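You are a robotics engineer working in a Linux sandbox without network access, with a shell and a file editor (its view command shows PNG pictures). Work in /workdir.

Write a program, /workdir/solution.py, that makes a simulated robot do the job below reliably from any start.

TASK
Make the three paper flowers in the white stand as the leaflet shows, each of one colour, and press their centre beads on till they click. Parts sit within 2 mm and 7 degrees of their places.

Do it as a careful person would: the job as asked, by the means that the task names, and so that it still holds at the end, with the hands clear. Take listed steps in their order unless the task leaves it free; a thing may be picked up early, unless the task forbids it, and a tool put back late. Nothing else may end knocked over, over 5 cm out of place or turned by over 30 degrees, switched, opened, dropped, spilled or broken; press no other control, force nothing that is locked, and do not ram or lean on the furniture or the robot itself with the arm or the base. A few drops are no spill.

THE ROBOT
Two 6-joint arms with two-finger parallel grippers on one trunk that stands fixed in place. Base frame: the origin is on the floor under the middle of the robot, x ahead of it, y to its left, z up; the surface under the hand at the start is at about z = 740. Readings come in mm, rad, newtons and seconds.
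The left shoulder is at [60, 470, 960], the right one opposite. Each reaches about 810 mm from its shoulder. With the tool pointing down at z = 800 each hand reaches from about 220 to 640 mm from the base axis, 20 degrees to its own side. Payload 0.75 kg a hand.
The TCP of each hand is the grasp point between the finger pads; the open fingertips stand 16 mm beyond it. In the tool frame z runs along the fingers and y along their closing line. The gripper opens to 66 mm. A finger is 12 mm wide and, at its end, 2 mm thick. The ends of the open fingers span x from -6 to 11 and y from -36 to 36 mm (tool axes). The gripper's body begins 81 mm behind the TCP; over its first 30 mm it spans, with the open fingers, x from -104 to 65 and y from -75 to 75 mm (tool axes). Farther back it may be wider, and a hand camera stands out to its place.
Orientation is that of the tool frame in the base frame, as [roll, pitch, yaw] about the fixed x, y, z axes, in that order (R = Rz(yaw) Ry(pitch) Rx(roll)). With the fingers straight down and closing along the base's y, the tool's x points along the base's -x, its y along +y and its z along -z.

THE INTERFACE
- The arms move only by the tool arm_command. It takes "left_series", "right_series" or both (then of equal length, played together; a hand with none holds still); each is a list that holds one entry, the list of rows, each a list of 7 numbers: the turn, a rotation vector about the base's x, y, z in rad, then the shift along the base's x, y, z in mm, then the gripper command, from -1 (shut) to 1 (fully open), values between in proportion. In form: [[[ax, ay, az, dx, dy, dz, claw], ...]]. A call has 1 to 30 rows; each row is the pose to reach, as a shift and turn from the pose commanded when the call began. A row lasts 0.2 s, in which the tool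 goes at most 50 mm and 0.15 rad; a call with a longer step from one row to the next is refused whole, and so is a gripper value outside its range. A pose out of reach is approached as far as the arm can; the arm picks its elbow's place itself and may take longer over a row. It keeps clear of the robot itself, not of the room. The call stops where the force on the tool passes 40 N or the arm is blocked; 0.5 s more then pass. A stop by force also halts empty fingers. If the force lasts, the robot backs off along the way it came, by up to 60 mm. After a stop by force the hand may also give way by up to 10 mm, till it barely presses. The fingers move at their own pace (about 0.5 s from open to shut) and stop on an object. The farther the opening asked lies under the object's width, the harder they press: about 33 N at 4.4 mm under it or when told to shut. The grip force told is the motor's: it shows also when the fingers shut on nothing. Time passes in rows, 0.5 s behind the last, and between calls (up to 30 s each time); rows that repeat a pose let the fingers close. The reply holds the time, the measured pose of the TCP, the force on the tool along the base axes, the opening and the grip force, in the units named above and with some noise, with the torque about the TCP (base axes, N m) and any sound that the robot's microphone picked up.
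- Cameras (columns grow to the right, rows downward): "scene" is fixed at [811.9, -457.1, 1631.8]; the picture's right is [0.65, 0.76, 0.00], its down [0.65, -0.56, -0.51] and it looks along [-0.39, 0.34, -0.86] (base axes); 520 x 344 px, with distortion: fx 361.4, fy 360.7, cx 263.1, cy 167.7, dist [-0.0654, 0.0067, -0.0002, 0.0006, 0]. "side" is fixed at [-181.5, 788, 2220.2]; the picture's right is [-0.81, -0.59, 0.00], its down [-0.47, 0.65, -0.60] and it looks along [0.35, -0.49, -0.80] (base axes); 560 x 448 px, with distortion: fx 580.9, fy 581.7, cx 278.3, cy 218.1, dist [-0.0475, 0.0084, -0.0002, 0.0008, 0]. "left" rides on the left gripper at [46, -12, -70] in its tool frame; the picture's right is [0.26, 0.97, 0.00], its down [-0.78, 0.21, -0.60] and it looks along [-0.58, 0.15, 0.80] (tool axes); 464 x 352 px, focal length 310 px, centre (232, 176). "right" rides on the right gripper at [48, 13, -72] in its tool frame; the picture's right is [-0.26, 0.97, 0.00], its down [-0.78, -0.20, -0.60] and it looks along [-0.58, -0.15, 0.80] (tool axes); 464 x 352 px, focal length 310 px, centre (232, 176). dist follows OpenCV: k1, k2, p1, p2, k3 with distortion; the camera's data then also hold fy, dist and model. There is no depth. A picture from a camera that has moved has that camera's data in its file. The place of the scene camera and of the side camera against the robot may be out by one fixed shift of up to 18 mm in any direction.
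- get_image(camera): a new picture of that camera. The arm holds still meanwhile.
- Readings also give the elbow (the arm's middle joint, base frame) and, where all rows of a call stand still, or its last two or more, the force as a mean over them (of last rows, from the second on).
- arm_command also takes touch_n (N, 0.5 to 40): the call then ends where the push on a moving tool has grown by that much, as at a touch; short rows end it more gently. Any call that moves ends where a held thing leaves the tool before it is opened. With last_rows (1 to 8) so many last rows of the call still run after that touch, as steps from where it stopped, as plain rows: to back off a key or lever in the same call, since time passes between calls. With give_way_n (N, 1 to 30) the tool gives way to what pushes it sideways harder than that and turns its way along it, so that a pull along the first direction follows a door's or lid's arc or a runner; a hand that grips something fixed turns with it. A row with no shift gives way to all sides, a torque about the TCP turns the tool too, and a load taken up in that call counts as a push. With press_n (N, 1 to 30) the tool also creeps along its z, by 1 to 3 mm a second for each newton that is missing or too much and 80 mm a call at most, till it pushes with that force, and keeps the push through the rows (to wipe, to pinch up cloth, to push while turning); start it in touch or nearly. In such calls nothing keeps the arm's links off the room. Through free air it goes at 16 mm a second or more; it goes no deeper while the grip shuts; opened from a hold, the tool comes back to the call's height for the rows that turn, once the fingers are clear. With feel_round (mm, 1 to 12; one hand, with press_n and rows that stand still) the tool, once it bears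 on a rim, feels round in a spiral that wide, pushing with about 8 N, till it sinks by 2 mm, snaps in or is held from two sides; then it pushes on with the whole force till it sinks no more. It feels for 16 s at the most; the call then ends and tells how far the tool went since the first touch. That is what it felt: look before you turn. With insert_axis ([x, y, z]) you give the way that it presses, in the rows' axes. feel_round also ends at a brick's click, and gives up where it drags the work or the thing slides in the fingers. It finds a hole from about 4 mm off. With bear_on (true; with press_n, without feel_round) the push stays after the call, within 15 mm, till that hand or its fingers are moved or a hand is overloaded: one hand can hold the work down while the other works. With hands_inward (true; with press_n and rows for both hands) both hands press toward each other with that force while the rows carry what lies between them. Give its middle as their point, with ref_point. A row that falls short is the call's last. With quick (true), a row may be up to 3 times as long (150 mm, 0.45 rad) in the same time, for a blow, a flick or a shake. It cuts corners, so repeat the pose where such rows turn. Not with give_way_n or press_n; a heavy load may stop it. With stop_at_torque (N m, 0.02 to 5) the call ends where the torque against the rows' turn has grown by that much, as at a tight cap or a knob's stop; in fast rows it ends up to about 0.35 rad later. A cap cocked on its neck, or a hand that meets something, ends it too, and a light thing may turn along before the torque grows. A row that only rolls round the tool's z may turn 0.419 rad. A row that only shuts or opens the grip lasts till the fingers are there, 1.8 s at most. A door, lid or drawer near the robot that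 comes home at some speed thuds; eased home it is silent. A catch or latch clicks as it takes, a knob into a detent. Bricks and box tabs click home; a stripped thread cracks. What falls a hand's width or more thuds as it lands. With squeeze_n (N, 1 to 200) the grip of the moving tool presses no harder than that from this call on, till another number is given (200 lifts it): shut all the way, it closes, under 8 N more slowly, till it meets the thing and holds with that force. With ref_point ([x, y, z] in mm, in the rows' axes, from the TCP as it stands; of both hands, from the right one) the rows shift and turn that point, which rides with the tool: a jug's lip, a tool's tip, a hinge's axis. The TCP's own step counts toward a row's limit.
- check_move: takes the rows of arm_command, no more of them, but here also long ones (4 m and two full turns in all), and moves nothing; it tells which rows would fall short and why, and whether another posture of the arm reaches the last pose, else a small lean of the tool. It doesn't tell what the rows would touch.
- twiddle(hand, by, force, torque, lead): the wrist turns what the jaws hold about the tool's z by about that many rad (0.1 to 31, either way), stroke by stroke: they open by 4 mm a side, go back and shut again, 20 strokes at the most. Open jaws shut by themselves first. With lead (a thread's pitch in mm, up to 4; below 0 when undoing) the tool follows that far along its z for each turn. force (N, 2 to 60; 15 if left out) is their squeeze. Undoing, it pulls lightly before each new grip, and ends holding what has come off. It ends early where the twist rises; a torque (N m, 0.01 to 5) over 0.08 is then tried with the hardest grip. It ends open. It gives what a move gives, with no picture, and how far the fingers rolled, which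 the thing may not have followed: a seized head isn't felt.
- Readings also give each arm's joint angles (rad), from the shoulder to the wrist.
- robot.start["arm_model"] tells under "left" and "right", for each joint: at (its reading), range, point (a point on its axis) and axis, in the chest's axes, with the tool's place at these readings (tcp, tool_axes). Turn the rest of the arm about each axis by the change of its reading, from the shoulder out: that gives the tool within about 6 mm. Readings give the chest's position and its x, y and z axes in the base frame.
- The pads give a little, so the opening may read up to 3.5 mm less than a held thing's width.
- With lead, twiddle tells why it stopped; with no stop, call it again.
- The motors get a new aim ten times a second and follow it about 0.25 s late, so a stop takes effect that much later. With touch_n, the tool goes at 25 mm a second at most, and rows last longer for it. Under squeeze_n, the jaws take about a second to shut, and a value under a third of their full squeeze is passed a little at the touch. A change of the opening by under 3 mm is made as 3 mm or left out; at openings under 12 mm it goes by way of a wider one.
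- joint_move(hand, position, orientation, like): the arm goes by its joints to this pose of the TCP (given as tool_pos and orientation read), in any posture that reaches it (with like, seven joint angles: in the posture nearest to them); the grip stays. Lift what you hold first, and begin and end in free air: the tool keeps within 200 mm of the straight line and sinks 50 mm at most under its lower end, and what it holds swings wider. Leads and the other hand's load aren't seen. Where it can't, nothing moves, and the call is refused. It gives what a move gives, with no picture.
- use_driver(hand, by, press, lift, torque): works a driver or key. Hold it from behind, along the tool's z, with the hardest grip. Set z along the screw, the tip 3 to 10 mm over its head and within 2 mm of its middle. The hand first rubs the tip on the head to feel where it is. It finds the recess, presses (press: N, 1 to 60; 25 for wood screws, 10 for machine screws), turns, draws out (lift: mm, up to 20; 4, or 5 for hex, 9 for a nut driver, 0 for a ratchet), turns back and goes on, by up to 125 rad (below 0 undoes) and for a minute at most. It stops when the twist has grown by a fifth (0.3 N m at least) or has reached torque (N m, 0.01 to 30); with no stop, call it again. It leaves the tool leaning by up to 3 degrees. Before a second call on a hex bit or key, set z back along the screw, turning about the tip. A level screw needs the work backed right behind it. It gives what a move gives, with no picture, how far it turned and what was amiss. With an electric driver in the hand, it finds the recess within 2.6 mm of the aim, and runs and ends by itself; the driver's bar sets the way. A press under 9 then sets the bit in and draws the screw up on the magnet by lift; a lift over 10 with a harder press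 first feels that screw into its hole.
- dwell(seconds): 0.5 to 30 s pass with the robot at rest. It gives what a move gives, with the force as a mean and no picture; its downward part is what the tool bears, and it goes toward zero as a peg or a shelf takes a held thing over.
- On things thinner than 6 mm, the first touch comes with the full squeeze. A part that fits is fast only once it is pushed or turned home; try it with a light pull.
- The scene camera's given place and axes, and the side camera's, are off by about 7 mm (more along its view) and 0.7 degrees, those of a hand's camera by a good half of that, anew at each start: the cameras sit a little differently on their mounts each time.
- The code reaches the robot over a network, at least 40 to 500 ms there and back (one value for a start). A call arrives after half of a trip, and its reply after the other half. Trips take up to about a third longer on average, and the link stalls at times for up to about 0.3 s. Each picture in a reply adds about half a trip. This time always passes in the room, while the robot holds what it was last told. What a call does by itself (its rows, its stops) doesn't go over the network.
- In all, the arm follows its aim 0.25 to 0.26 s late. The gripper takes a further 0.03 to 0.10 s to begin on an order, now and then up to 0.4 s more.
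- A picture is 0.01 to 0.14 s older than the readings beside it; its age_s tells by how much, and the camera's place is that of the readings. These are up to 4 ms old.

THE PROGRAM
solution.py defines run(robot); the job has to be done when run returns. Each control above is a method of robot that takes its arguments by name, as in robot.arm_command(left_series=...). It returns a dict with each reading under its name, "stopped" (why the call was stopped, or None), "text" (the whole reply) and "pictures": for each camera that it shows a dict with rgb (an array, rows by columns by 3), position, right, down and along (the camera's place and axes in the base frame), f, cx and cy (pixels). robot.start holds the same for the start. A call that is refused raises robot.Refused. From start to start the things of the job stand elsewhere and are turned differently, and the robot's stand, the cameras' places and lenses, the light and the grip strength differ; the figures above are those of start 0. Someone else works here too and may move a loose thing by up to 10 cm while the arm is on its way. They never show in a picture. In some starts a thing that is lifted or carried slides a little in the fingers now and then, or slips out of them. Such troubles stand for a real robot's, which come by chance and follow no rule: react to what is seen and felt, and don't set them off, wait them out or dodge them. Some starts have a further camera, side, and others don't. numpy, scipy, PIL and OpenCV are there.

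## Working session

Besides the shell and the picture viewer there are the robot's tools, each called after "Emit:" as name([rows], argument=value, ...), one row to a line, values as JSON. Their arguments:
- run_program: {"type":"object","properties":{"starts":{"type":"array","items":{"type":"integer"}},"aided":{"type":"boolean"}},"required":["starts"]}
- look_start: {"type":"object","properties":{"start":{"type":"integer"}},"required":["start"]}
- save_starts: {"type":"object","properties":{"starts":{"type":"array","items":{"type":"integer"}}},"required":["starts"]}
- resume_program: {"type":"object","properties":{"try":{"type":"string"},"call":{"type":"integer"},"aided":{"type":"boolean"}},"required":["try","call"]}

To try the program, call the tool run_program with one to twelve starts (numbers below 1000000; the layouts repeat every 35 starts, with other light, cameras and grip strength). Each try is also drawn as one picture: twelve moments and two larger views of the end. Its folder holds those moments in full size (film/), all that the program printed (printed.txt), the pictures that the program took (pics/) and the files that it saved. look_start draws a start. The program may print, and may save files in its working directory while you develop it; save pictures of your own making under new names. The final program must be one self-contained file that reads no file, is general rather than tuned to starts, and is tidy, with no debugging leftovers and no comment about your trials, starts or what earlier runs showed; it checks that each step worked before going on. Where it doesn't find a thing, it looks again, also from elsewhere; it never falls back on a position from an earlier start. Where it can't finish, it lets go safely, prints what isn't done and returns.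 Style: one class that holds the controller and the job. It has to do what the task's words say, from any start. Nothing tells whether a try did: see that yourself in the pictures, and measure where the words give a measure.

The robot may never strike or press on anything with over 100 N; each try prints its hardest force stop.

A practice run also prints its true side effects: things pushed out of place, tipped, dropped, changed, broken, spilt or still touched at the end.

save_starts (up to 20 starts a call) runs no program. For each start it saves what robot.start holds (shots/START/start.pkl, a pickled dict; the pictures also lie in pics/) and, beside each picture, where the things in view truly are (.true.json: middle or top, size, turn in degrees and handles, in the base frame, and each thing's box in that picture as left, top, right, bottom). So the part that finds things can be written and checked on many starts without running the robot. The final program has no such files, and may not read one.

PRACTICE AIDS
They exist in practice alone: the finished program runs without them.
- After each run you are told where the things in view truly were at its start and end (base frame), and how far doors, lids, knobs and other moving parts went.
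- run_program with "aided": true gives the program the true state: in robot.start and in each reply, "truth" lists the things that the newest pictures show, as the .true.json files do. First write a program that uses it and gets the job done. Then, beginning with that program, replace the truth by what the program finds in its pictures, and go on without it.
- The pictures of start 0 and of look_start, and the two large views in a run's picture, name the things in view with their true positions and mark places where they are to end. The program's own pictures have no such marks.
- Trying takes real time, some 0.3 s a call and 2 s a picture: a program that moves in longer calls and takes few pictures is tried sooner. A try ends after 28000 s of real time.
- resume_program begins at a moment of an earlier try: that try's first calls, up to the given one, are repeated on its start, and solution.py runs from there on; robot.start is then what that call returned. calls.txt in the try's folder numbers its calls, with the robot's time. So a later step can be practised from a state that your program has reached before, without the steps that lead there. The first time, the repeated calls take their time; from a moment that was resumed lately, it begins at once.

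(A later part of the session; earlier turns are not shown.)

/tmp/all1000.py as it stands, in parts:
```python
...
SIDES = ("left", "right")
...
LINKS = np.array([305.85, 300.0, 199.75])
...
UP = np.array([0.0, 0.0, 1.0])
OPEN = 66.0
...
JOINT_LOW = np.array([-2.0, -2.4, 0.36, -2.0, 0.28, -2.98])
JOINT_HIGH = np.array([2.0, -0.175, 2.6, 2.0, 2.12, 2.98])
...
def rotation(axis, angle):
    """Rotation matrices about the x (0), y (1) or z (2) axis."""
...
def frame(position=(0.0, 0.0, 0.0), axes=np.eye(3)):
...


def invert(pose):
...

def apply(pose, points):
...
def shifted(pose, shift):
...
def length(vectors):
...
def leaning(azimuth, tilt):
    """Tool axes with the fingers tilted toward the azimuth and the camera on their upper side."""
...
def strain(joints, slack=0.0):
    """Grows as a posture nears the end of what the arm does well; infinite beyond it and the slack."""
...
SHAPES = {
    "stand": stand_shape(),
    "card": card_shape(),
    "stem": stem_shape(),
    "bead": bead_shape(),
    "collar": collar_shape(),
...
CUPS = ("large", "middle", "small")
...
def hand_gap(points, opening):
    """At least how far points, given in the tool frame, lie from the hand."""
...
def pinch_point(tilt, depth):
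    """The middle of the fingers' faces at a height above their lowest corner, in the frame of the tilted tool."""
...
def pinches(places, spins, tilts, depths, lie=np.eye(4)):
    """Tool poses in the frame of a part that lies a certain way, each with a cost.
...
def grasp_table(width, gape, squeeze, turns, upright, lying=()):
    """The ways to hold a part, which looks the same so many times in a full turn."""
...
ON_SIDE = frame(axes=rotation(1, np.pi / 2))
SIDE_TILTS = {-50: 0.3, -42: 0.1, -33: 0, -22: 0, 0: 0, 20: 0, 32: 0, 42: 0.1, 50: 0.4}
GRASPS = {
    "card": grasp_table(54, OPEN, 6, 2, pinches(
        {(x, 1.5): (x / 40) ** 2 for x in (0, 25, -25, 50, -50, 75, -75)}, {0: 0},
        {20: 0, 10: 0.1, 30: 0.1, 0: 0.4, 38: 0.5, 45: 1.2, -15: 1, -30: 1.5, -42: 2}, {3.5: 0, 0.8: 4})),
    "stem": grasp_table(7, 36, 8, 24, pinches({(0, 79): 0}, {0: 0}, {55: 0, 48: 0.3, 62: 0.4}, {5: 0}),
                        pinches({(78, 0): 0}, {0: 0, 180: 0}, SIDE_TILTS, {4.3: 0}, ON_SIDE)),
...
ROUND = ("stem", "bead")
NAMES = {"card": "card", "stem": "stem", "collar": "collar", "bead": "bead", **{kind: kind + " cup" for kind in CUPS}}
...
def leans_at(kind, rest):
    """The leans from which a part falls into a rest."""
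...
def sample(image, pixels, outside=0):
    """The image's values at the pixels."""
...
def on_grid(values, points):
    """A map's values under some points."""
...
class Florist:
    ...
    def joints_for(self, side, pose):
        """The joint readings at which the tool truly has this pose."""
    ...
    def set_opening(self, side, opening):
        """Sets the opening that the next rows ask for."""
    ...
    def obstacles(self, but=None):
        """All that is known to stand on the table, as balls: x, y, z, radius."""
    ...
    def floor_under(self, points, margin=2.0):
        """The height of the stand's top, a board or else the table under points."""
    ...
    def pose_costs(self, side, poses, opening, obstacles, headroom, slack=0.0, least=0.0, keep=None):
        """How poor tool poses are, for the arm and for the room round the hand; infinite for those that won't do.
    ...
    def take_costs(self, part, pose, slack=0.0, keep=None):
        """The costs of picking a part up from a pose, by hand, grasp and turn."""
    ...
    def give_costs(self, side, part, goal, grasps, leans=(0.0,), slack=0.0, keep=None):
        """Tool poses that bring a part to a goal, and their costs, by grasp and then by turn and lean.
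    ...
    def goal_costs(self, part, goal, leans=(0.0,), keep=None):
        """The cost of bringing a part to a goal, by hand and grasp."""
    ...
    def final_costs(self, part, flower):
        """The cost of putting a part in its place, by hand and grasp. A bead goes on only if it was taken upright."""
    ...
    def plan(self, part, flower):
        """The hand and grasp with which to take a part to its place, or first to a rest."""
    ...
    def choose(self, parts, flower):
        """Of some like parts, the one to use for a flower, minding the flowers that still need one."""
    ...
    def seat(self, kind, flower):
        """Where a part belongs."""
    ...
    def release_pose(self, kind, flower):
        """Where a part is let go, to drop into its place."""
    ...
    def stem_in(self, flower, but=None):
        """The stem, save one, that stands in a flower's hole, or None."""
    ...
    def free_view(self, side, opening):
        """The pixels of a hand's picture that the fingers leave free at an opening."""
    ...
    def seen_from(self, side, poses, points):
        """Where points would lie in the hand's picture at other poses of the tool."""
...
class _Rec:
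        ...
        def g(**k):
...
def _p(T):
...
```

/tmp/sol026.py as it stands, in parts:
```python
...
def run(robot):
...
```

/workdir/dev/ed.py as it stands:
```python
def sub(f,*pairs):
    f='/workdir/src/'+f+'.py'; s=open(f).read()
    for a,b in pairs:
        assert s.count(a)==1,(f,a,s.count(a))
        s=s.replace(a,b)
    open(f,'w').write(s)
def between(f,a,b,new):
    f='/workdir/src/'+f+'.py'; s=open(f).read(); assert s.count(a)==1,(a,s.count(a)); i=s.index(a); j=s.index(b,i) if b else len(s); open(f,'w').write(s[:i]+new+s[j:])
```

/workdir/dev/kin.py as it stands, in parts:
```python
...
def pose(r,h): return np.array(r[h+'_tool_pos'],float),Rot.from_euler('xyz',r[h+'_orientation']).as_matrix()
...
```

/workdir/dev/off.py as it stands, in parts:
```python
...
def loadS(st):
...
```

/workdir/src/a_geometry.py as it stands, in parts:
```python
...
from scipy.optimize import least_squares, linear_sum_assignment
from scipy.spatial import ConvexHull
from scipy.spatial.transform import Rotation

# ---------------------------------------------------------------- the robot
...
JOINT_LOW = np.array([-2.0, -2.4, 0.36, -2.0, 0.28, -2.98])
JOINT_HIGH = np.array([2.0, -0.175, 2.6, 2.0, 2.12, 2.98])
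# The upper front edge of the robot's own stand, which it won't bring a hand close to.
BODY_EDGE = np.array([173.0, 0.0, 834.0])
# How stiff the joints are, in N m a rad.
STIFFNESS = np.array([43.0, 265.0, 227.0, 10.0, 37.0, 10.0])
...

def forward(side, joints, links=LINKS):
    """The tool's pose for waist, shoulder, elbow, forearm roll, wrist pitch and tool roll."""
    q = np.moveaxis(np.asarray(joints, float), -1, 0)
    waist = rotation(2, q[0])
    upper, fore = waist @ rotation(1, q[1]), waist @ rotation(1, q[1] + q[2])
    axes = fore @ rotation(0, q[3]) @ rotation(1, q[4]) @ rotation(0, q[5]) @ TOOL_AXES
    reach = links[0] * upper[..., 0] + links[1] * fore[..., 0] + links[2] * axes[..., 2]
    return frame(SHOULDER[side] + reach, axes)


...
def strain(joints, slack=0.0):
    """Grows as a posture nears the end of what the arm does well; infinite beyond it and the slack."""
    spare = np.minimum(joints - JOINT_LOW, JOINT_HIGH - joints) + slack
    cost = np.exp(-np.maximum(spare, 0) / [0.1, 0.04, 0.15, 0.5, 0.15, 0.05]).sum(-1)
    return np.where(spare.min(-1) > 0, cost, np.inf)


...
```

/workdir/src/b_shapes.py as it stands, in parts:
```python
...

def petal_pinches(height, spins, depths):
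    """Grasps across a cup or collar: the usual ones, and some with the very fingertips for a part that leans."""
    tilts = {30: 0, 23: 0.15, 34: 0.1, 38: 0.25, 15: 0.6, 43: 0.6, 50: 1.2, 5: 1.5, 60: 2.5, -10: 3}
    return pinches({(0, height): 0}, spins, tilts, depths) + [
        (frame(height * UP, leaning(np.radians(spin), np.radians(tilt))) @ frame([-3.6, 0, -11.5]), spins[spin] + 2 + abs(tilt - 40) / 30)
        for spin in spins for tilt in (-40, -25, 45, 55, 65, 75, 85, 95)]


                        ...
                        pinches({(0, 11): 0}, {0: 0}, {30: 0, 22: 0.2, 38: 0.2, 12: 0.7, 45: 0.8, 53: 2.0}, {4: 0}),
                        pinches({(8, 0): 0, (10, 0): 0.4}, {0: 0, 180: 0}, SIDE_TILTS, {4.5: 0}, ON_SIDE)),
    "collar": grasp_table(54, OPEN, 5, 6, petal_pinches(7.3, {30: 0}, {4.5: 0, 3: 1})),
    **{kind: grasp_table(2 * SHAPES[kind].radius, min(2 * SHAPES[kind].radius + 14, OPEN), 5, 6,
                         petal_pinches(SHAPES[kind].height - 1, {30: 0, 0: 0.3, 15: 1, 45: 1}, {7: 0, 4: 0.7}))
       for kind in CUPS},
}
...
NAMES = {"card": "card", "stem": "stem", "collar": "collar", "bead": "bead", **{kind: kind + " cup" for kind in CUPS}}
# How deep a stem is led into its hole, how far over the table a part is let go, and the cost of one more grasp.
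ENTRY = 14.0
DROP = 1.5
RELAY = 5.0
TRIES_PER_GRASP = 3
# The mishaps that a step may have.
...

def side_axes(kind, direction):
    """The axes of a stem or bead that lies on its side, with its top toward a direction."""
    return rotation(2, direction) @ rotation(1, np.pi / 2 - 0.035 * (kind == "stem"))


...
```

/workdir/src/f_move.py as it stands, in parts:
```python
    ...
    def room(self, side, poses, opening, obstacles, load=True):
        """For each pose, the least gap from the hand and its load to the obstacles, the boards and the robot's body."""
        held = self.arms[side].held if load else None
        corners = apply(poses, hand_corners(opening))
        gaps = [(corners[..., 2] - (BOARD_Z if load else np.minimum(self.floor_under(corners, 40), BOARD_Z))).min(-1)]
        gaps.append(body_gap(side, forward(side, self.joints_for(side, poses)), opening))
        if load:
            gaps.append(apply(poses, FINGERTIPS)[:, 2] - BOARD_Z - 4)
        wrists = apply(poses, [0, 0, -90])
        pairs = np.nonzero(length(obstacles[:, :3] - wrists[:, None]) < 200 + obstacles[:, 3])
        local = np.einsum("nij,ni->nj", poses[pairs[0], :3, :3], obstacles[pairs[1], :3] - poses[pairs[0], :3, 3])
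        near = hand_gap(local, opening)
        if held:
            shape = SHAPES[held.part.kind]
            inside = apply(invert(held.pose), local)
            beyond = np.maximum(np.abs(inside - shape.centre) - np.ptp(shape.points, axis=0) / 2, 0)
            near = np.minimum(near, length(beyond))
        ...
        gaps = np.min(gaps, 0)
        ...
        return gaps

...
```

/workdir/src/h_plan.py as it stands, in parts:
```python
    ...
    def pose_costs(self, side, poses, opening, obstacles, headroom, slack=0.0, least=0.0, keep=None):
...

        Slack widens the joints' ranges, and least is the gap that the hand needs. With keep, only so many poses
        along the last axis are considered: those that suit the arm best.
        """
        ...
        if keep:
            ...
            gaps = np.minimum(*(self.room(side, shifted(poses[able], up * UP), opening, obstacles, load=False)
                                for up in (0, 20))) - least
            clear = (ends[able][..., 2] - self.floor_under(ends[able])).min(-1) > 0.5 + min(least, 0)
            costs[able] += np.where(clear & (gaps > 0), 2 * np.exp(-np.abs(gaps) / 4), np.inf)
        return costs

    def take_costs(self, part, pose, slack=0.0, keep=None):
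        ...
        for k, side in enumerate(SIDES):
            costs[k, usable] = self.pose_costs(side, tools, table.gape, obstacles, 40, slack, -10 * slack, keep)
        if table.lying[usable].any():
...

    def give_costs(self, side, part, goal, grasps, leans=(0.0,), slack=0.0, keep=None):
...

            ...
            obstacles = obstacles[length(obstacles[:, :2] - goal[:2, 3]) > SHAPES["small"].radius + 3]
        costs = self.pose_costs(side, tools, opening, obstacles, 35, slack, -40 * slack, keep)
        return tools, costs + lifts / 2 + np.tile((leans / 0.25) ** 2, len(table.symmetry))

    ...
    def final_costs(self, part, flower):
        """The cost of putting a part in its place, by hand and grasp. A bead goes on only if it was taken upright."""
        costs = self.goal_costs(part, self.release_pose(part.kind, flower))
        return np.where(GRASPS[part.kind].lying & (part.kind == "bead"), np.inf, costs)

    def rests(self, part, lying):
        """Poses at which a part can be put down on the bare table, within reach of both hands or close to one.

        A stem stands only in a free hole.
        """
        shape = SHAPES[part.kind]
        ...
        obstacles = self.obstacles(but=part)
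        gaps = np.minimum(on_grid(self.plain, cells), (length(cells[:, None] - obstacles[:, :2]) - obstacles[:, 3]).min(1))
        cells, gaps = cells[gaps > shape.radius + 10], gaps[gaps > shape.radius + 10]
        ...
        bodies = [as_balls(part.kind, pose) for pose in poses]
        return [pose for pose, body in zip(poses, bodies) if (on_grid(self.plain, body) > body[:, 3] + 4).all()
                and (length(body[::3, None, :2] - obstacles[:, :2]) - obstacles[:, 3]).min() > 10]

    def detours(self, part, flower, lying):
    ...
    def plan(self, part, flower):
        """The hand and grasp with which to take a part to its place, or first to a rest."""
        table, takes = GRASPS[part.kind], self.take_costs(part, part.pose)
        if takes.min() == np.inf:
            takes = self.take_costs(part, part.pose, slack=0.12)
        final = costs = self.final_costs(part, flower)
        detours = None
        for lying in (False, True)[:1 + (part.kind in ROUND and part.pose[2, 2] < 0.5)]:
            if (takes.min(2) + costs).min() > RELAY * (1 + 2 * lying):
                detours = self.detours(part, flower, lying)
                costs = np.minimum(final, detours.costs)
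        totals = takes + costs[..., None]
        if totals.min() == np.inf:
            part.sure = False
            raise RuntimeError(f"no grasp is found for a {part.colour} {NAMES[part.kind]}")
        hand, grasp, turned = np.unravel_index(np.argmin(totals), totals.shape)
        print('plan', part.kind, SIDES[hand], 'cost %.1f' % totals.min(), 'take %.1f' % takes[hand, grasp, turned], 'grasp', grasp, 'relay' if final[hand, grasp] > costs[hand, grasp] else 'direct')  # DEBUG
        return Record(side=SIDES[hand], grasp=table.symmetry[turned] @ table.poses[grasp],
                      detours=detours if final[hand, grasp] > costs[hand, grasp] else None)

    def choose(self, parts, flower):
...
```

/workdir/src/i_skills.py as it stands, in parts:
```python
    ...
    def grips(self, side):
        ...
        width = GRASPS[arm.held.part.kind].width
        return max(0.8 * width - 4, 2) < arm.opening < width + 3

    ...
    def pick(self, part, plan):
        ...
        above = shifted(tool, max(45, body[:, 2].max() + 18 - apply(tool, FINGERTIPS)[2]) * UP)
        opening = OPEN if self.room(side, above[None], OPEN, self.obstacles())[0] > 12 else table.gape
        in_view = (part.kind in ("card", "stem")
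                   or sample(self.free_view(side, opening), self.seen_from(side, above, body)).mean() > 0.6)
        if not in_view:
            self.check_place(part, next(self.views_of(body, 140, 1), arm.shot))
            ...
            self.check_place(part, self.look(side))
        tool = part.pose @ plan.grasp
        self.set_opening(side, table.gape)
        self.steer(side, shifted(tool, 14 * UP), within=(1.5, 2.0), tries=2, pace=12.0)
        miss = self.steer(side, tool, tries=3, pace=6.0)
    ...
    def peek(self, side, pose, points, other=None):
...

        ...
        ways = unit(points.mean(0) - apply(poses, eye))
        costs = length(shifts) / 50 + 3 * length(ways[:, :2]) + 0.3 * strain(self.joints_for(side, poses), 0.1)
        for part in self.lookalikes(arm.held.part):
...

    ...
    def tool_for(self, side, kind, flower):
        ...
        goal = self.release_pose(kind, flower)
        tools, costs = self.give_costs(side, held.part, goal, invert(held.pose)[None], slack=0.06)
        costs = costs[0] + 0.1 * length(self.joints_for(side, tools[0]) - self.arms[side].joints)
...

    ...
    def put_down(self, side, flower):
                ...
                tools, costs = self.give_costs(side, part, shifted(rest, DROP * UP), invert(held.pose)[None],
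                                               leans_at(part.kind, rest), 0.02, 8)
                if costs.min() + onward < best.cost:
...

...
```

```bash
cd /workdir && cp -r src src_old6 && cat > /tmp/e1.py <<'E'
exec(open('/workdir/dev/ed.py').read())
sub('a_geometry',
('''JOINT_HIGH = np.array([2.0, -0.175, 2.6, 2.0, 2.12, 2.98])
''','''JOINT_HIGH = np.array([2.0, -0.175, 2.6, 2.0, 2.12, 2.98])
# By how much these ranges may be widened at need.
JOINT_SLACK = np.array([0.12, 0.015, 0.12, 0.12, 0.06, 0.06])
'''),
('''    """Grows as a posture nears the end of what the arm does well; infinite beyond it and the slack."""
    spare = np.minimum(joints - JOINT_LOW, JOINT_HIGH - joints) + slack
    cost = np.exp(-np.maximum(spare, 0) / [0.1, 0.04, 0.15, 0.5, 0.15, 0.05]).sum(-1)
    return np.where(spare.min(-1) > 0, cost, np.inf)
''','''    """Grows as a posture nears the end of what the arm does well; infinite beyond it and a share of the slack."""
    spare = np.minimum(joints - JOINT_LOW, JOINT_HIGH - joints)
    cost = np.exp(-np.maximum(spare, -JOINT_SLACK) / [0.1, 0.04, 0.15, 0.5, 0.15, 0.05]).sum(-1)
    return np.where((spare + slack * JOINT_SLACK).min(-1) > 0, cost, np.inf)
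'''))
sub('b_shapes',
('''def petal_pinches(height, spins, depths):
    """Grasps across a cup or collar: the usual ones, and some with the very fingertips for a part that leans."""
    tilts = {30: 0, 23: 0.15, 34: 0.1, 38: 0.25, 15: 0.6, 43: 0.6, 50: 1.2, 5: 1.5, 60: 2.5, -10: 3}
    return pinches({(0, height): 0}, spins, tilts, depths) + [
''','''PETAL_TILTS = {30: 0, 23: 0.15, 34: 0.1, 38: 0.25, 15: 0.6, 43: 0.6, 50: 1.2, 5: 1.5, 60: 2.5, -10: 3}


def petal_pinches(height, spins, depths):
    """Grasps across a cup or collar: the usual ones, and some with the very fingertips for a part that leans."""
    return pinches({(0, height): 0}, spins, PETAL_TILTS, depths) + [
'''),
('''                        pinches({(8, 0): 0, (10, 0): 0.4}, {0: 0, 180: 0}, SIDE_TILTS, {4.5: 0}, ON_SIDE)),
    "collar": grasp_table(54, OPEN, 5, 6, petal_pinches(7.3, {30: 0}, {4.5: 0, 3: 1})),
''','''                        pinches({(8, 0): 0, (10, 0): 0.4}, {0: 0, 180: 0}, SIDE_TILTS, {4.5: 0}, ON_SIDE)
                        + pinches({(9.2, 0): 2}, {90: 0, 270: 0}, {-25: 0, 0: 0, 25: 0, 40: 0.2}, {4.5: 0}, ON_SIDE)),
    "collar": grasp_table(54, OPEN, 5, 6, petal_pinches(7.3, {30: 0}, {4.5: 0, 3: 1})
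                          + pinches({(-12, 7.3): 3}, {0: 0}, PETAL_TILTS, {4.5: 0})),
'''),
('''def side_axes(kind, direction):''','''def gape_at(kind, slack):
    """How far the fingers open to take a part: less, where room is short."""
    table = GRASPS[kind]
    return table.gape - 0.48 * slack * (table.gape - table.width)


def side_axes(kind, direction):'''))
sub('h_plan',
('''        Slack widens the joints' ranges, and least is the gap that the hand needs. With keep, only so many poses
''','''        Slack (0 to 1) widens the joints' ranges, and least is the gap that the hand needs. With keep, only so many poses
'''),
('''self.pose_costs(side, tools, table.gape, obstacles, 40, slack, -10 * slack, keep)''','''self.pose_costs(side, tools, gape_at(part.kind, slack), obstacles, 40, slack, -1.5 * slack, keep)'''),
('''35, slack, -40 * slack, keep)''','''35, slack, -2.5 * slack, keep)'''),
('''        A stem stands only in a free hole.
''','''        A stem stands only in a free hole, and the card can also lie across the stand.
'''),
('''        return [pose for pose, body in zip(poses, bodies) if (on_grid(self.plain, body) > body[:, 3] + 4).all()
                and (length(body[::3, None, :2] - obstacles[:, :2]) - obstacles[:, 3]).min() > 10]
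''','''        free = [pose for pose, body in zip(poses, bodies) if (on_grid(self.plain, body) > body[:, 3] + 4).all()
                and (length(body[::3, None, :2] - obstacles[:, :2]) - obstacles[:, 3]).min() > 10]
        return free + [self.stand.pose @ frame([x, 0, 0], rotation(2, angle)) for x in (-50, 0, 50)
                       for angle in np.radians(np.arange(40, 141, 20)) if part.kind == "card"]
'''),
('''        table, takes = GRASPS[part.kind], self.take_costs(part, part.pose)
        if takes.min() == np.inf:
            takes = self.take_costs(part, part.pose, slack=0.12)
        final = costs = self.final_costs(part, flower)
        detours = None
        for lying in (False, True)[:1 + (part.kind in ROUND and part.pose[2, 2] < 0.5)]:
            if (takes.min(2) + costs).min() > RELAY * (1 + 2 * lying):
                detours = self.detours(part, flower, lying)
                costs = np.minimum(final, detours.costs)
        totals = takes + costs[..., None]
        if totals.min() == np.inf:
            part.sure = False
            raise RuntimeError(f"no grasp is found for a {part.colour} {NAMES[part.kind]}")
''','''        table, roomy = GRASPS[part.kind], self.take_costs(part, part.pose)
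        takes = np.minimum(roomy, self.take_costs(part, part.pose, slack=1.0) + SQUEEZE_IN)
        final = costs = self.final_costs(part, flower)
        detours = None
        for lying in (False, True)[:1 + (part.kind in ROUND and part.pose[2, 2] < 0.5)]:
            if (takes.min(2) + costs).min() > RELAY * (1 + 2 * lying):
                detours = self.detours(part, flower, lying)
                costs = np.minimum(final, detours.costs)
        totals = takes + costs[..., None]
        if totals.min() == np.inf:
            part.sure = False
            raise RuntimeError(f"no grasp is found for a {part.colour} {NAMES[part.kind]}")
'''),
('''        return Record(side=SIDES[hand], grasp=table.symmetry[turned] @ table.poses[grasp],
''','''        return Record(side=SIDES[hand], grasp=table.symmetry[turned] @ table.poses[grasp],
                      gape=gape_at(part.kind, roomy[hand, grasp, turned] > takes[hand, grasp, turned]),
'''))
sub('b_shapes',
('''# How deep a stem is led into its hole, how far over the table a part is let go, and the cost of one more grasp.
ENTRY = 14.0
DROP = 1.5
RELAY = 5.0
''','''# How deep a stem is led into its hole, and how far over the table a part is let go.
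ENTRY = 14.0
DROP = 1.5
# The cost of one more grasp, and of a grasp with little room to spare.
RELAY = 5.0
SQUEEZE_IN = 4.0
'''))
sub('i_skills',
('''> 12 else table.gape''','''> 12 else plan.gape'''),
('''        tool = part.pose @ plan.grasp
        self.set_opening(side, table.gape)
''','''        tool = part.pose @ plan.grasp
        self.set_opening(side, plan.gape)
'''),
('''< arm.opening < width + 3''','''< arm.opening < width + 4'''),
('''strain(self.joints_for(side, poses), 0.1)''','''strain(self.joints_for(side, poses), 1.0)'''),
('''invert(held.pose)[None], slack=0.06)''','''invert(held.pose)[None], slack=1.0)'''),
('''leans_at(part.kind, rest), 0.02, 8)''','''leans_at(part.kind, rest), 0.4, 8)'''))
E
python3 /tmp/e1.py && cat > dev/s5.py <<'E'
"""plans the whole job without moving: layouts..."""
exec(open('/workdir/dev/off.py').read())
import io,contextlib
def run_plan(F,log):
    for step in F.steps:
        kind,flower=step.kind,step.flower
        if kind=='stem' and F.stem_in(flower): F.stem_in(flower).placed=flower; continue
        parts=[p for p in F.parts if p.kind==kind and not p.placed and (kind not in CUPS or p.colour==flower.colour) and p.pose is not None]
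        if not parts: log.append('%s UNSEEN'%kind); continue
        part=F.choose(parts,flower); note=''
        for k in range(5):
            b=io.StringIO()
            try:
                with contextlib.redirect_stdout(b): plan=F.plan(part,flower)
            except RuntimeError: note+=' FAIL %s'%part.pose[:3,3].round(); break
            w=b.getvalue().split(); c=float(w[4])
            if k or c>4: note+=' %s%s/%s g%s%s'%(plan.side[0],w[4],w[6],w[8],'*'*(plan.gape<GRASPS[kind].gape))
            if not plan.detours: break
            best=(np.inf,None)
            for rest,on in zip(plan.detours.rests,plan.detours.onward):
                cc=F.give_costs(plan.side,part,shifted(rest,DROP*UP),plan.grasp[None],leans_at(kind,rest),.4,8)[1].min()+on
                if cc<best[0]: best=(cc,rest)
            if best[1] is None: note+=' NOREST'; break
            part.pose=best[1]
        if note: log.append('%s %s:%s'%(kind,flower and flower.colour[:2],note))
        part.pose=F.seat(kind,flower); part.placed=flower or F.stand
if __name__=='__main__':
  for st in map(int,sys.argv[1:]):
    t=time.time(); F=loadS(st); log=[]; run_plan(F,log); print(st,'%.0fs'%(time.time()-t),' | '.join(log),flush=True)
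E
(python3 dev/s5.py 4 9 13 & python3 dev/s5.py 23 24 30; wait)
```

```text
Traceback (most recent call last):
  File "/workdir/dev/s5.py", line 29, in <module>
    t=time.time(); F=loadS(st); log=[]; run_plan(F,log); print(st,'%.0fs'%(time.time()-t),' | '.join(log),flush=True)
                                        ~~~~~~~~^^^^^^^
  File "/workdir/dev/s5.py", line 17, in run_plan
    if k or c>4: note+=' %s%s/%s g%s%s'%(plan.side[0],w[4],w[6],w[8],'*'*(plan.gape<GRASPS[kind].gape))
                                                                     ~~~^^~~~~~~~~~~~~~~~~~~~~~~~~~~~~
TypeError: can't multiply sequence by non-int of type 'numpy.bool'
Traceback (most recent call last):
  File "/workdir/dev/s5.py", line 29, in <module>
    t=time.time(); F=loadS(st); log=[]; run_plan(F,log); print(st,'%.0fs'%(time.time()-t),' | '.join(log),flush=True)
                                        ~~~~~~~~^^^^^^^
  File "/workdir/dev/s5.py", line 17, in run_plan
    if k or c>4: note+=' %s%s/%s g%s%s'%(plan.side[0],w[4],w[6],w[8],'*'*(plan.gape<GRASPS[kind].gape))
                                                                     ~~~^^~~~~~~~~~~~~~~~~~~~~~~~~~~~~
TypeError: can't multiply sequence by non-int of type 'numpy.bool'
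```

```bash
cd /workdir && sed -i "s/'\*'\*(plan.gape<GRASPS\[kind\].gape)/'*'*int(plan.gape<GRASPS[kind].gape)/" dev/s5.py && (python3 dev/s5.py 4 9 13 & python3 dev/s5.py 23 24 30; wait)
```

```text
4 33s card None: r11.0/1.6 g72 l3.6/2.5 g58 | bead pu: r9.5/0.3 g20 r1.5/0.3 g2 | bead ye: FAIL [ 421. -107.  753.]
23 50s collar pi: r7.8/0.7 g8 l1.3/0.4 g0 | bead pi: r15.2/5.7 g20* l1.3/0.3 g0 | bead ye: l17.4/4.6 g17* l7.6/0.9 g6 l1.0/0.1 g0
9 38s collar ye: r11.6/11.3 g31* | bead ye: r14.3/0.5 g19 r8.8/0.1 g8 r1.0/0.1 g0
24 21s collar pi: r9.0/0.2 g2 l3.5/3.2 g28 | bead pi: r10.1/0.7 g20 l1.5/0.2 g0 | bead pu: r8.8/0.1 g8 r1.0/0.1 g0 | bead ye: r9.0/0.2 g21 r1.1/0.1 g0
30 11s collar ye: r10.8/10.5 g33*
13 84s middle pu: l6.8/0.3 g2 r1.3/0.2 g0 | middle ye: FAIL [581.  11. 740.] | small pu: l6.8/3.4 g13 | bead ye: r13.5/0.5 g18 l7.6/0.4 g7 r1.1/0.2 g0
```

```bash
cd /workdir && cat > dev/s2.py <<'E'
exec(open('/workdir/dev/off.py').read())
def scan(F,p,ob,name,places,spins,tilts,gape,depth):
    G=pinches(places,spins,{t:0 for t in tilts},{d:0 for d in depth}); poses=np.array([g for g,_ in G]); tools=(p.pose@GRASPS[p.kind].symmetry@poses[:,None]).reshape(-1,4,4)
    for side in SIDES:
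        J=F.joints_for(side,tools); J2=F.joints_for(side,shifted(tools,40*UP)); sp=np.minimum(*(np.minimum(j-JOINT_LOW,JOINT_HIGH-j) for j in (J,J2)))
        room=np.minimum(*(F.room(side,shifted(tools,u*UP),gape,ob,load=False) for u in (0,20)))
        sc=np.minimum(sp.min(1)*150,room)
        for k in np.argsort(-sc)[:2]:
            if sc[k]>-25: print('  ',name,side,_p(tools[k]),'joint',np.argmin(sp[k]),sp[k].min().round(3),'room',room[k].round(1))
for st in (9,30):
    F=loadS(st); p=max((p for p in F.parts if p.kind=='collar'),key=lambda p:p.pose[0,3]); ob=F.obstacles(but=p); print(st)
    T=[30,34,38,41,43,-30,-35,-40,-44,-47]
    scan(F,p,ob,'tip',{(0,7.3):0},{30:0},T,66,(4.5,3)); scan(F,p,ob,'two',{(-12,7.3):0},{0:0},T[:5],66,(4.5,3)); scan(F,p,ob,'two-under',{(12,7.3):0},{0:0},T[5:],66,(4.5,3)); scan(F,p,ob,'one',{(-20,7.3):0},{0:0},T[:5],22,(4.5,3))
F=loadS(13); p=next(p for p in F.parts if p.kind=='middle' and p.colour=='yellow')
for when in ('start','late'):
    if when=='late':
        for kind in ('card','stem','collar','large'):
            for q,f in zip([q for q in F.parts if q.kind==kind],F.flowers): q.pose=F.seat(kind,f)
    ob=F.obstacles(but=p); print(when)
    scan(F,p,ob,'cup',{(0,12):0},{0:0,15:0,30:0,45:0},[23,30,34,38,41,43,46],50,(7,4)); scan(F,p,ob,'under',{(0,12):0},{0:0,15:0,30:0,45:0},[-23,-30,-35,-40,-44,-47],50,(7,4))
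    scan(F,p,ob,'off',{(-9,12):0},{0:0},[23,30,34,38,41,43,46],50,(7,4))
E
python3 dev/s2.py
```

```text
9
   tip right [754.5, -300.5, 761.6] tilt 47.0 az -16 yaw 164.2 joint 1 -0.091 room 0.6
   tip right [755.0, -300.7, 760.1] tilt 47.0 az -16 yaw 164.2 joint 1 -0.098 room -0.0
   two right [739.1, -306.9, 757.3] tilt 41.0 az 14 yaw 14.2 joint 5 -0.004 room -1.3
   two right [739.5, -306.8, 756.3] tilt 38.0 az 14 yaw 14.2 joint 5 -0.009 room 2.8
   two-under right [744.0, -305.6, 762.1] tilt 40.0 az 14 yaw -165.8 joint 1 0.058 room 10.8
   two-under right [744.0, -305.6, 760.6] tilt 40.0 az 14 yaw -165.8 joint 1 0.055 room 9.9
   one right [731.8, -308.7, 756.3] tilt 38.0 az 14 yaw 14.2 joint 5 -0.007 room 3.9
   one right [731.6, -308.8, 757.8] tilt 38.0 az 14 yaw 14.2 joint 5 -0.007 room 4.7
30
   tip right [751.3, -300.2, 756.3] tilt 38.0 az 5 yaw 5.2 joint 1 -0.031 room -15.0
   tip right [750.9, -300.2, 757.3] tilt 41.0 az 5 yaw 5.2 joint 1 0.009 room -15.0
   two right [742.6, -311.3, 757.3] tilt 41.0 az 35 yaw 35.2 joint 1 0.014 room 6.2
   two right [743.0, -311.0, 755.8] tilt 41.0 az 35 yaw 35.2 joint 1 0.008 room 4.7
   two-under right [745.7, -309.1, 761.6] tilt 47.0 az 35 yaw -144.8 joint 1 0.042 room 11.1
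   two-under right [746.1, -308.8, 760.1] tilt 47.0 az 35 yaw -144.8 joint 1 0.036 room 10.7
   one right [736.1, -315.9, 757.3] tilt 41.0 az 35 yaw 35.2 joint 1 0.051 room 6.2
   one right [736.5, -315.6, 755.8] tilt 41.0 az 35 yaw 35.2 joint 1 0.046 room 4.7
start
   cup left [574.6, 15.2, 762.6] tilt 30.0 az -33 yaw -33.0 joint 1 0.022 room -0.2
   cup left [575.5, 14.5, 759.6] tilt 30.0 az -33 yaw -33.0 joint 1 0.008 room -0.5
   cup right [573.3, 9.2, 760.1] tilt 46.0 az 12 yaw 12.0 joint 1 -0.027 room -4.5
   cup right [578.7, 3.1, 760.1] tilt 46.0 az 72 yaw 72.0 joint 1 -0.012 room -4.5
   under left [580.3, 15.2, 765.3] tilt 47.0 az -78 yaw 102.0 joint 1 -0.006 room -2.0
   under left [580.5, 14.1, 762.3] tilt 47.0 az -78 yaw 102.0 joint 1 -0.018 room -2.0
   under right [578.5, 9.5, 762.8] tilt 40.0 az 27 yaw -153.0 joint 1 0.012 room -4.5
   under right [578.1, 9.3, 765.8] tilt 40.0 az 27 yaw -153.0 joint 1 0.021 room -4.5
   off left [567.0, 20.1, 762.6] tilt 30.0 az -33 yaw -33.0 joint 1 0.074 room -4.5
   off left [567.8, 19.6, 759.0] tilt 34.0 az -33 yaw -33.0 joint 1 0.105 room -4.5
   off right [566.9, 3.6, 759.0] tilt 34.0 az 27 yaw 27.0 joint 1 0.009 room -4.5
   off right [566.0, 3.1, 762.0] tilt 34.0 az 27 yaw 27.0 joint 1 0.022 room -4.5
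late
   cup left [575.9, 16.8, 762.6] tilt 30.0 az -48 yaw -48.0 joint 5 0.024 room -2.6
   cup left [576.7, 15.9, 759.6] tilt 30.0 az -48 yaw -48.0 joint 1 0.012 room -2.6
   cup right [578.7, 3.1, 760.1] tilt 46.0 az 72 yaw 72.0 joint 1 -0.012 room -4.5
   cup right [578.7, 3.0, 760.7] tilt 43.0 az 72 yaw 72.0 joint 1 -0.031 room -4.5
   under left [580.3, 15.2, 765.3] tilt 47.0 az -78 yaw 102.0 joint 1 -0.006 room 1.3
   under left [580.5, 14.1, 762.3] tilt 47.0 az -78 yaw 102.0 joint 1 -0.018 room 1.3
   under right [579.8, 6.7, 765.3] tilt 47.0 az 72 yaw -108.0 joint 1 -0.012 room -4.5
   under right [580.2, 7.7, 762.3] tilt 47.0 az 72 yaw -108.0 joint 1 -0.024 room -4.5
   off left [567.0, 20.1, 762.6] tilt 30.0 az -33 yaw -33.0 joint 1 0.074 room -7.0
   off left [567.8, 19.6, 759.0] tilt 34.0 az -33 yaw -33.0 joint 1 0.105 room -7.0
   off right [566.9, 3.6, 759.0] tilt 34.0 az 27 yaw 27.0 joint 1 0.009 room -7.0
   off right [566.0, 3.1, 762.0] tilt 34.0 az 27 yaw 27.0 joint 1 0.022 room -7.0
```

```bash
cd /workdir && cat > dev/s6.py <<'E'
exec(open('/workdir/dev/off.py').read())
F=loadS(13); p=next(p for p in F.parts if p.kind=='middle' and p.colour=='yellow')
for when in ('start','late'):
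    if when=='late':
        for kind in ('card','stem','collar','large'):
            for q,f in zip([q for q in F.parts if q.kind==kind],F.flowers): q.pose=F.seat(kind,f)
    ob=F.obstacles(but=p); print(when)
    for az in (-18,-33,-48,-63,-78):
      for tilt in (23,30,34,38,43,-30,-38,-44,-48):
        T=frame(p.pose[:3,3]+12*UP,leaning(np.radians(az+180*(tilt<0)),np.radians(tilt)))@frame(-pinch_point(np.radians(tilt),4))
        J=F.joints_for('left',T); sp=np.minimum(J-JOINT_LOW,JOINT_HIGH-J)
        loc=apply(invert(T),ob[:,:3]); g=hand_gap(loc,50)-ob[:,3]; k=np.argmin(g)
        if sp.min()>-.03 and g[k]>-3.5: print(az,tilt,'joint',np.argmin(sp),sp.min().round(3),'room',F.room('left',T[None],50,ob,False).round(1),g[k].round(1),ob[k].round(),loc[k].round())
E
python3 dev/s6.py
```

```text
start
-18 34 joint 1 0.015 room [-3.3] -3.3 [448.  29. 783.   4.] [-91.  24. -87.]
-33 30 joint 1 0.022 room [-0.2] -0.2 [508. -19. 783.   4.] [-22.  65. -36.]
-33 34 joint 1 0.074 room [-1.2] -1.2 [508. -19. 783.   4.] [-19.  65. -38.]
-33 -30 joint 1 -0.011 room [-2.8] -2.8 [486.  29. 783.   4.] [ 68. -37. -59.]
-48 30 joint 1 0.026 room [-2.6] -2.6 [508.  -3. 783.   4.] [-16.  64. -33.]
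-78 43 joint 1 -0.019 room [1.3] 1.3 [508.  29. 783.   4.] [ -3.  68. -33.]
-78 -44 joint 1 -0.021 room [0.8] 0.8 [590. 108. 759.   2.] [ 69.  29. -57.]
-78 -48 joint 1 -0.003 room [-2.] -2.0 [590. 114. 759.   2.] [ 68.  30. -66.]
late
-48 30 joint 1 0.026 room [-2.6] -2.6 [508.  -3. 783.   4.] [-16.  64. -33.]
-78 43 joint 1 -0.019 room [1.3] 1.3 [508.  29. 783.   4.] [ -3.  68. -33.]
-78 -44 joint 1 -0.021 room [1.3] 1.3 [508.  29. 783.   4.] [  9. -68. -33.]
-78 -48 joint 1 -0.003 room [1.3] 1.3 [508.  29. 783.   4.] [  6. -68. -33.]
```

```bash
cd /workdir && cat > /tmp/e2.py <<'E'
exec(open('/workdir/dev/ed.py').read())
sub('a_geometry',
('''def forward(side, joints, links=LINKS):''','''def looks_down(poses):
    """Whether the hand's camera sees the things between the fingers from above."""
    return poses[..., 2, :3] @ [-0.6, 0.0, 0.8] < -0.55


def forward(side, joints, links=LINKS):'''))
sub('b_shapes',
('''PETAL_TILTS = {30: 0, 23: 0.15, 34: 0.1, 38: 0.25, 15: 0.6, 43: 0.6, 50: 1.2, 5: 1.5, 60: 2.5, -10: 3}


''',''),
('''    return pinches({(0, height): 0}, spins, PETAL_TILTS, depths) + [
''','''    tilts = {30: 0, 23: 0.15, 34: 0.1, 38: 0.25, 15: 0.6, 43: 0.6, 50: 1.2, 5: 1.5, 60: 2.5, -10: 3, -36: 2, -45: 2}
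    return pinches({(0, height): 0}, spins, tilts, depths) + [
'''),
('''                          + pinches({(-12, 7.3): 3}, {0: 0}, PETAL_TILTS, {4.5: 0})),
''','''                          + pinches({(-12, 7.3): 3}, {0: 0}, {30: 0, 20: 0.2, 36: 0.1, 41: 0.3, 50: 1.2}, {4.5: 0})
                          + pinches({(12, 7.3): 3}, {0: 0}, {-35: 1, -41: 1, -47: 1}, {4.5: 0})),
'''))
sub('h_plan',
('''                                for up in (0, 20))) - least
            clear = (ends[able][..., 2] - self.floor_under(ends[able])).min(-1) > 0.5 + min(least, 0)
            costs[able] += np.where(clear & (gaps > 0), 2 * np.exp(-np.abs(gaps) / 4), np.inf)
''','''                                for up in (0, 20)))
            clear = (ends[able][..., 2] - self.floor_under(ends[able])).min(-1) > 0.5 - 1.5 * slack
            costs[able] += np.where(clear & (gaps > least), 2 * np.exp(np.minimum(max(least, 0) - gaps, 9) / 4), np.inf)
'''),
('''40, slack, -1.5 * slack, keep)''','''40, slack, -3 * slack, keep)'''),
('''        """The cost of putting a part in its place, by hand and grasp. A bead goes on only if it was taken upright."""
        costs = self.goal_costs(part, self.release_pose(part.kind, flower))
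        return np.where(GRASPS[part.kind].lying & (part.kind == "bead"), np.inf, costs)
''','''        """The cost of putting a part in its place, by hand and grasp.

        The camera has to see that place from above, and a bead goes on only if it was taken upright.
        """
        table, costs = GRASPS[part.kind], self.goal_costs(part, self.release_pose(part.kind, flower))
        return np.where(looks_down(table.poses) & ~(table.lying & (part.kind == "bead")), costs, np.inf)
'''))
sub('i_skills',
('''        in_view = (part.kind in ("card", "stem")
                   or sample(self.free_view(side, opening), self.seen_from(side, above, body)).mean() > 0.6)
''','''        in_view = sample(self.free_view(side, opening), self.seen_from(side, above, body)).mean() > 0.6
        in_view = part.kind == "stem" or (looks_down(tool) and (in_view or part.kind == "card"))
'''))
E
python3 /tmp/e2.py && (python3 dev/s5.py 9 13 & python3 dev/s5.py 24 30 4; wait); cat > dev/s7.py <<'E'
exec(open('/workdir/dev/r9.py').read().split("if __name__")[0])
import cProfile,pstats
F=loadS(4)
for p in F.parts:
    if p.kind=='bead': print(_p(p.pose),apply(p.pose,SHAPES['bead'].centre).round(1),apply(invert(F.boards[1]),apply(p.pose,SHAPES['bead'].centre)).round(1),F.take_costs(p,p.pose,1.).min())
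p=next(p for p in F.parts if p.kind=='middle' and p.colour=='yellow')
cProfile.run('F.detours(p,F.flowers[0],False)','/tmp/prof'); pstats.Stats('/tmp/prof').sort_stats('cumtime').print_stats(14)
E
python3 dev/s7.py | cut -c1-150
```

```text
24 23s collar pi: r9.0/0.2 g2 l3.5/3.2 g32 | bead pi: r10.1/0.7 g20 l1.5/0.2 g0 | bead pu: r8.8/0.1 g8 r1.0/0.1 g0 | bead ye: r9.0/0.2 g21 r1.1/0.1 g0
30 14s collar ye: r5.8/5.6 g35
9 38s collar ye: r11.4/5.2 g38 r0.7/0.5 g2 | bead ye: r14.3/0.5 g19 r8.8/0.1 g8 r1.0/0.1 g0
4 35s card None: r11.0/1.6 g72 l3.6/2.5 g58 | bead pu: r9.5/0.3 g20 r1.5/0.3 g2 | bead ye: FAIL [ 421. -107.  753.]
13 104s middle pu: l6.8/0.3 g2 r1.3/0.2 g0 | middle ye: l18.6/12.0 g72* r1.3/0.2 g0 | small pu: l6.8/3.4 g13 | bead ye: r13.5/0.5 g18 l7.6/0.4 g7 r1.1/0.2 g0
[654.0, -306.0, 740.0] tilt 0.0 az 0 yaw -2.3 [ 654.  -306.   749.2] [162.  -54.  749.2] 1.5390610390131656
[483.9, -101.5, 747.5] tilt 90.0 az -155 yaw -154.9 [ 475.5 -105.4  747.5] [-16.5 146.6 747.5] 0.15474841693025546
[420.8, -106.6, 753.2] tilt 6.3 az 103 yaw -68.7 [ 420.6 -105.6  744. ] [-71.4 146.4 744. ] inf
Sun Dec 27 03:27:43 2026    /tmp/prof

         225058 function calls in 13.207 seconds

   Ordered by: cumulative time
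   List reduced from 150 to 14 due to restriction <14>

   ncalls  tottime  percall  cumtime  percall filename:lineno(function)
        1    0.000    0.000   13.207   13.207 {built-in method builtins.exec}
        1    0.000    0.000   13.207   13.207 <string>:1(<module>)
        1    0.001    0.001   13.207   13.207 /tmp/all1000.py:1914(detours)
      130    0.034    0.000   11.213    0.086 /tmp/all1000.py:1821(pose_costs)
      318    0.025    0.000   10.263    0.032 /tmp/all1000.py:1833(<genexpr>)
      212    3.305    0.016   10.222    0.048 /tmp/all1000.py:1582(room)
       33    0.001    0.000    7.999    0.242 /tmp/all1000.py:1871(goal_costs)
       66    0.153    0.002    7.997    0.121 /tmp/all1000.py:1851(give_costs)
       32    0.005    0.000    4.604    0.144 /tmp/all1000.py:1839(take_costs)
     1419    0.014    0.000    3.473    0.002 /tmp/all1000.py:83(length)
     6943    3.445    0.000    3.445    0.000 {method 'reduce' of 'numpy.ufunc' objects}
      212    1.546    0.007    1.889    0.009 /tmp/all1000.py:340(hand_gap)
      416    0.037    0.000    1.391    0.003 /tmp/all1000.py:1665(floor_under)
```

```bash
cd /workdir && cat > /tmp/e3.py <<'E'
exec(open('/workdir/dev/ed.py').read())
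sub('a_geometry',('''from scipy.spatial import ConvexHull
''','''from scipy.spatial import ConvexHull
from scipy.spatial.distance import cdist
'''))
sub('f_move',('''np.nonzero(length(obstacles[:, :3] - wrists[:, None]) < 200 + obstacles[:, 3])''','''np.nonzero(cdist(wrists, obstacles[:, :3]) < 200 + obstacles[:, 3])'''))
sub('h_plan',('''(length(cells[:, None] - obstacles[:, :2]) - obstacles[:, 3])''','''(cdist(cells, obstacles[:, :2]) - obstacles[:, 3])'''),
('''(length(body[::3, None, :2] - obstacles[:, :2]) - obstacles[:, 3])''','''(cdist(body[::3, :2], obstacles[:, :2]) - obstacles[:, 3])'''))
E
python3 /tmp/e3.py; for s in 8 15 16 23; do echo "--- $s"; grep -n -A14 "has left the hand" runs/029_start$s/trace.txt | cut -c1-130 | head -24; done; cat dev/z7.py
```

```text
--- 8
408:A collar has left the hand.
409-== call 382 t 695 large pink
410-plan large left cost 0.6 take 0.1 grasp 0 direct
411-   pic 107 call 386 left pick
412-check large [391.0, 166.1, 748.0] tilt 0.0 az 0 yaw 16.8 -> [390.7, 166.5, 748.0] tilt 0.0 az 0 yaw 17.0 0.023
413-shut large left 55.6 miss [-0.   0.3 -0.6] [395.3, 171.5, 767.6] tilt 30.0 az -133 yaw -133.0
414-   pic 108 call 392 left pick
415-load large moved [-0.9 -0.4 -0. ] turn [ 0.  -0.   0.4] miss 0.028 shown 0.92 55.6
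416-== call 392 t 712 large pink
417-  [393] stopped in row 6 (left hand): the held thing left the tool; the commanded pose is now the measured one
418-Trouble: the left arm stopped (stopped in row 6 (left hand): the held thing left the tool; the commanded pose is now the measu
419:A large cup has left the hand.
420-== call 396 t 721 large pink
421-travel left 880 4.4 502
422-   pic 109 call 400 left views_of
423-travel left 830 3.1 280
424-   pic 110 call 402 left views_of
425-loose pink [440. 102.] large 0.132
426-== call 402 t 735 large pink
427-plan large left cost 1.1 take 0.4 grasp 24 direct
428-travel left 830 1.4 223
429-   pic 111 call 404 left pick
430-check large [437.0, 105.7, 749.7] tilt 17.4 az 79 yaw -0.7 -> [434.2, 110.5, 755.8] tilt 12.9 az 12 yaw -4.1 0.051
431-Trouble: the large cup isn't where it was.
--- 15
281:A collar has left the hand.
282-== call 265 t 488 collar yellow
283-   pic 78 call 269 left views_of
284-travel left 830 2.0 604
285-   pic 79 call 273 left views_of
286-loose green [466.  42.] collar 0.027
287-== call 273 t 508 collar yellow
288-plan collar left cost 1.0 take 0.6 grasp 4 direct
289-travel left 880 2.0 766
290-   pic 80 call 276 left pick
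291-check collar [466.4, 41.2, 740.0] tilt 0.0 az 0 yaw 35.0 -> [466.8, 41.1, 740.0] tilt 0.0 az 0 yaw 35.0 0.016
292-shut collar left 53.5 miss [-0.3  0.2 -0. ] [470.3, 48.4, 756.8] tilt 34.0 az -115 yaw -115.0
293-   pic 81 call 282 left pick
294-load collar moved [-0.   0.1  0. ] turn [ 0.  -0.  -0.5] miss 0.035 shown 0.92 53.5
295-== call 282 t 527 collar yellow
--- 16
348:A collar has left the hand.
349-== call 306 t 554 collar purple
350-plan collar right cost 4.7 take 4.3 grasp 11 direct
351-   pic 92 call 310 right pick
352-check collar [711.2, -217.7, 740.0] tilt 0.0 az 0 yaw 22.6 -> [711.8, -217.8, 740.0] tilt 0.0 az 0 yaw 21.9 0.053
353-shut collar right 53.5 miss [-0.1 -0.5 -0.4] [703.2, -216.5, 757.0] tilt 43.0 az -8 yaw -8.1
354-   pic 93 call 316 right pick
355-load collar moved [0.6 0.2 0. ] turn [ 0.   0.  -0.2] miss 0.062 shown 0.93 53.5
356-== call 316 t 575 collar purple
357-   pic 94 call 318 right peek
358-load collar moved [0.1 0.  0. ] turn [ 0.  -0.   0.1] miss 0.021 shown 0.74 53.5
359-pin score 1.0
360-sight [-0.9  2.9  0. ]
361-  lowered 7 [-0.4 -0.1  0.9]
362-  lowered 4 [-0.1 -0.4 -0.1]
--- 23
274:A collar has left the hand.
275-== call 255 t 487 collar purple
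276-plan collar right cost 0.5 take 0.3 grasp 0 direct
277-   pic 75 call 258 right pick
278-check collar [570.5, -235.1, 748.0] tilt 0.0 az 0 yaw 43.0 -> [568.9, -235.3, 748.0] tilt 0.0 az 0 yaw 43.2 0.029
279-shut collar right 53.4 miss [ 0.   0.1 -0.2] [566.6, -243.0, 765.4] tilt 30.0 az 73 yaw 73.2
280-   pic 76 call 263 right pick
281-load collar moved [-0.3 -0.5  0. ] turn [ 0.   0.  -0.1] miss 0.021 shown 0.91 53.4
282-== call 263 t 499 collar purple
283-travel right 980 9.4 579
284-   pic 77 call 265 right peek
285-load collar moved [-0.  -0.1  0. ] turn [0. 0. 0.] miss 0.026 shown 0.91 53.4
286-pin score 1.0
287-sight [-0.5 -1.4  0. ]
288-  lowered 7 [0.1 0.3 0.9]
exec(open('/workdir/dev/off.py').read())
out=[];lab=[]
for a in sys.argv[1].split():
    st,i=a.rsplit(':',1); s=shots_of(st if '_' in st else '025_start'+st)[int(i)]
    im=bgr(s)
    if len(sys.argv)>4 and s.held: outline(im,s,SHAPES[s.held[0]],s.tool@s.held[2])
    out.append(im); lab.append(a[-9:])
mont(out,"view/a.png",int(sys.argv[2]),float(sys.argv[3]),lab)
```

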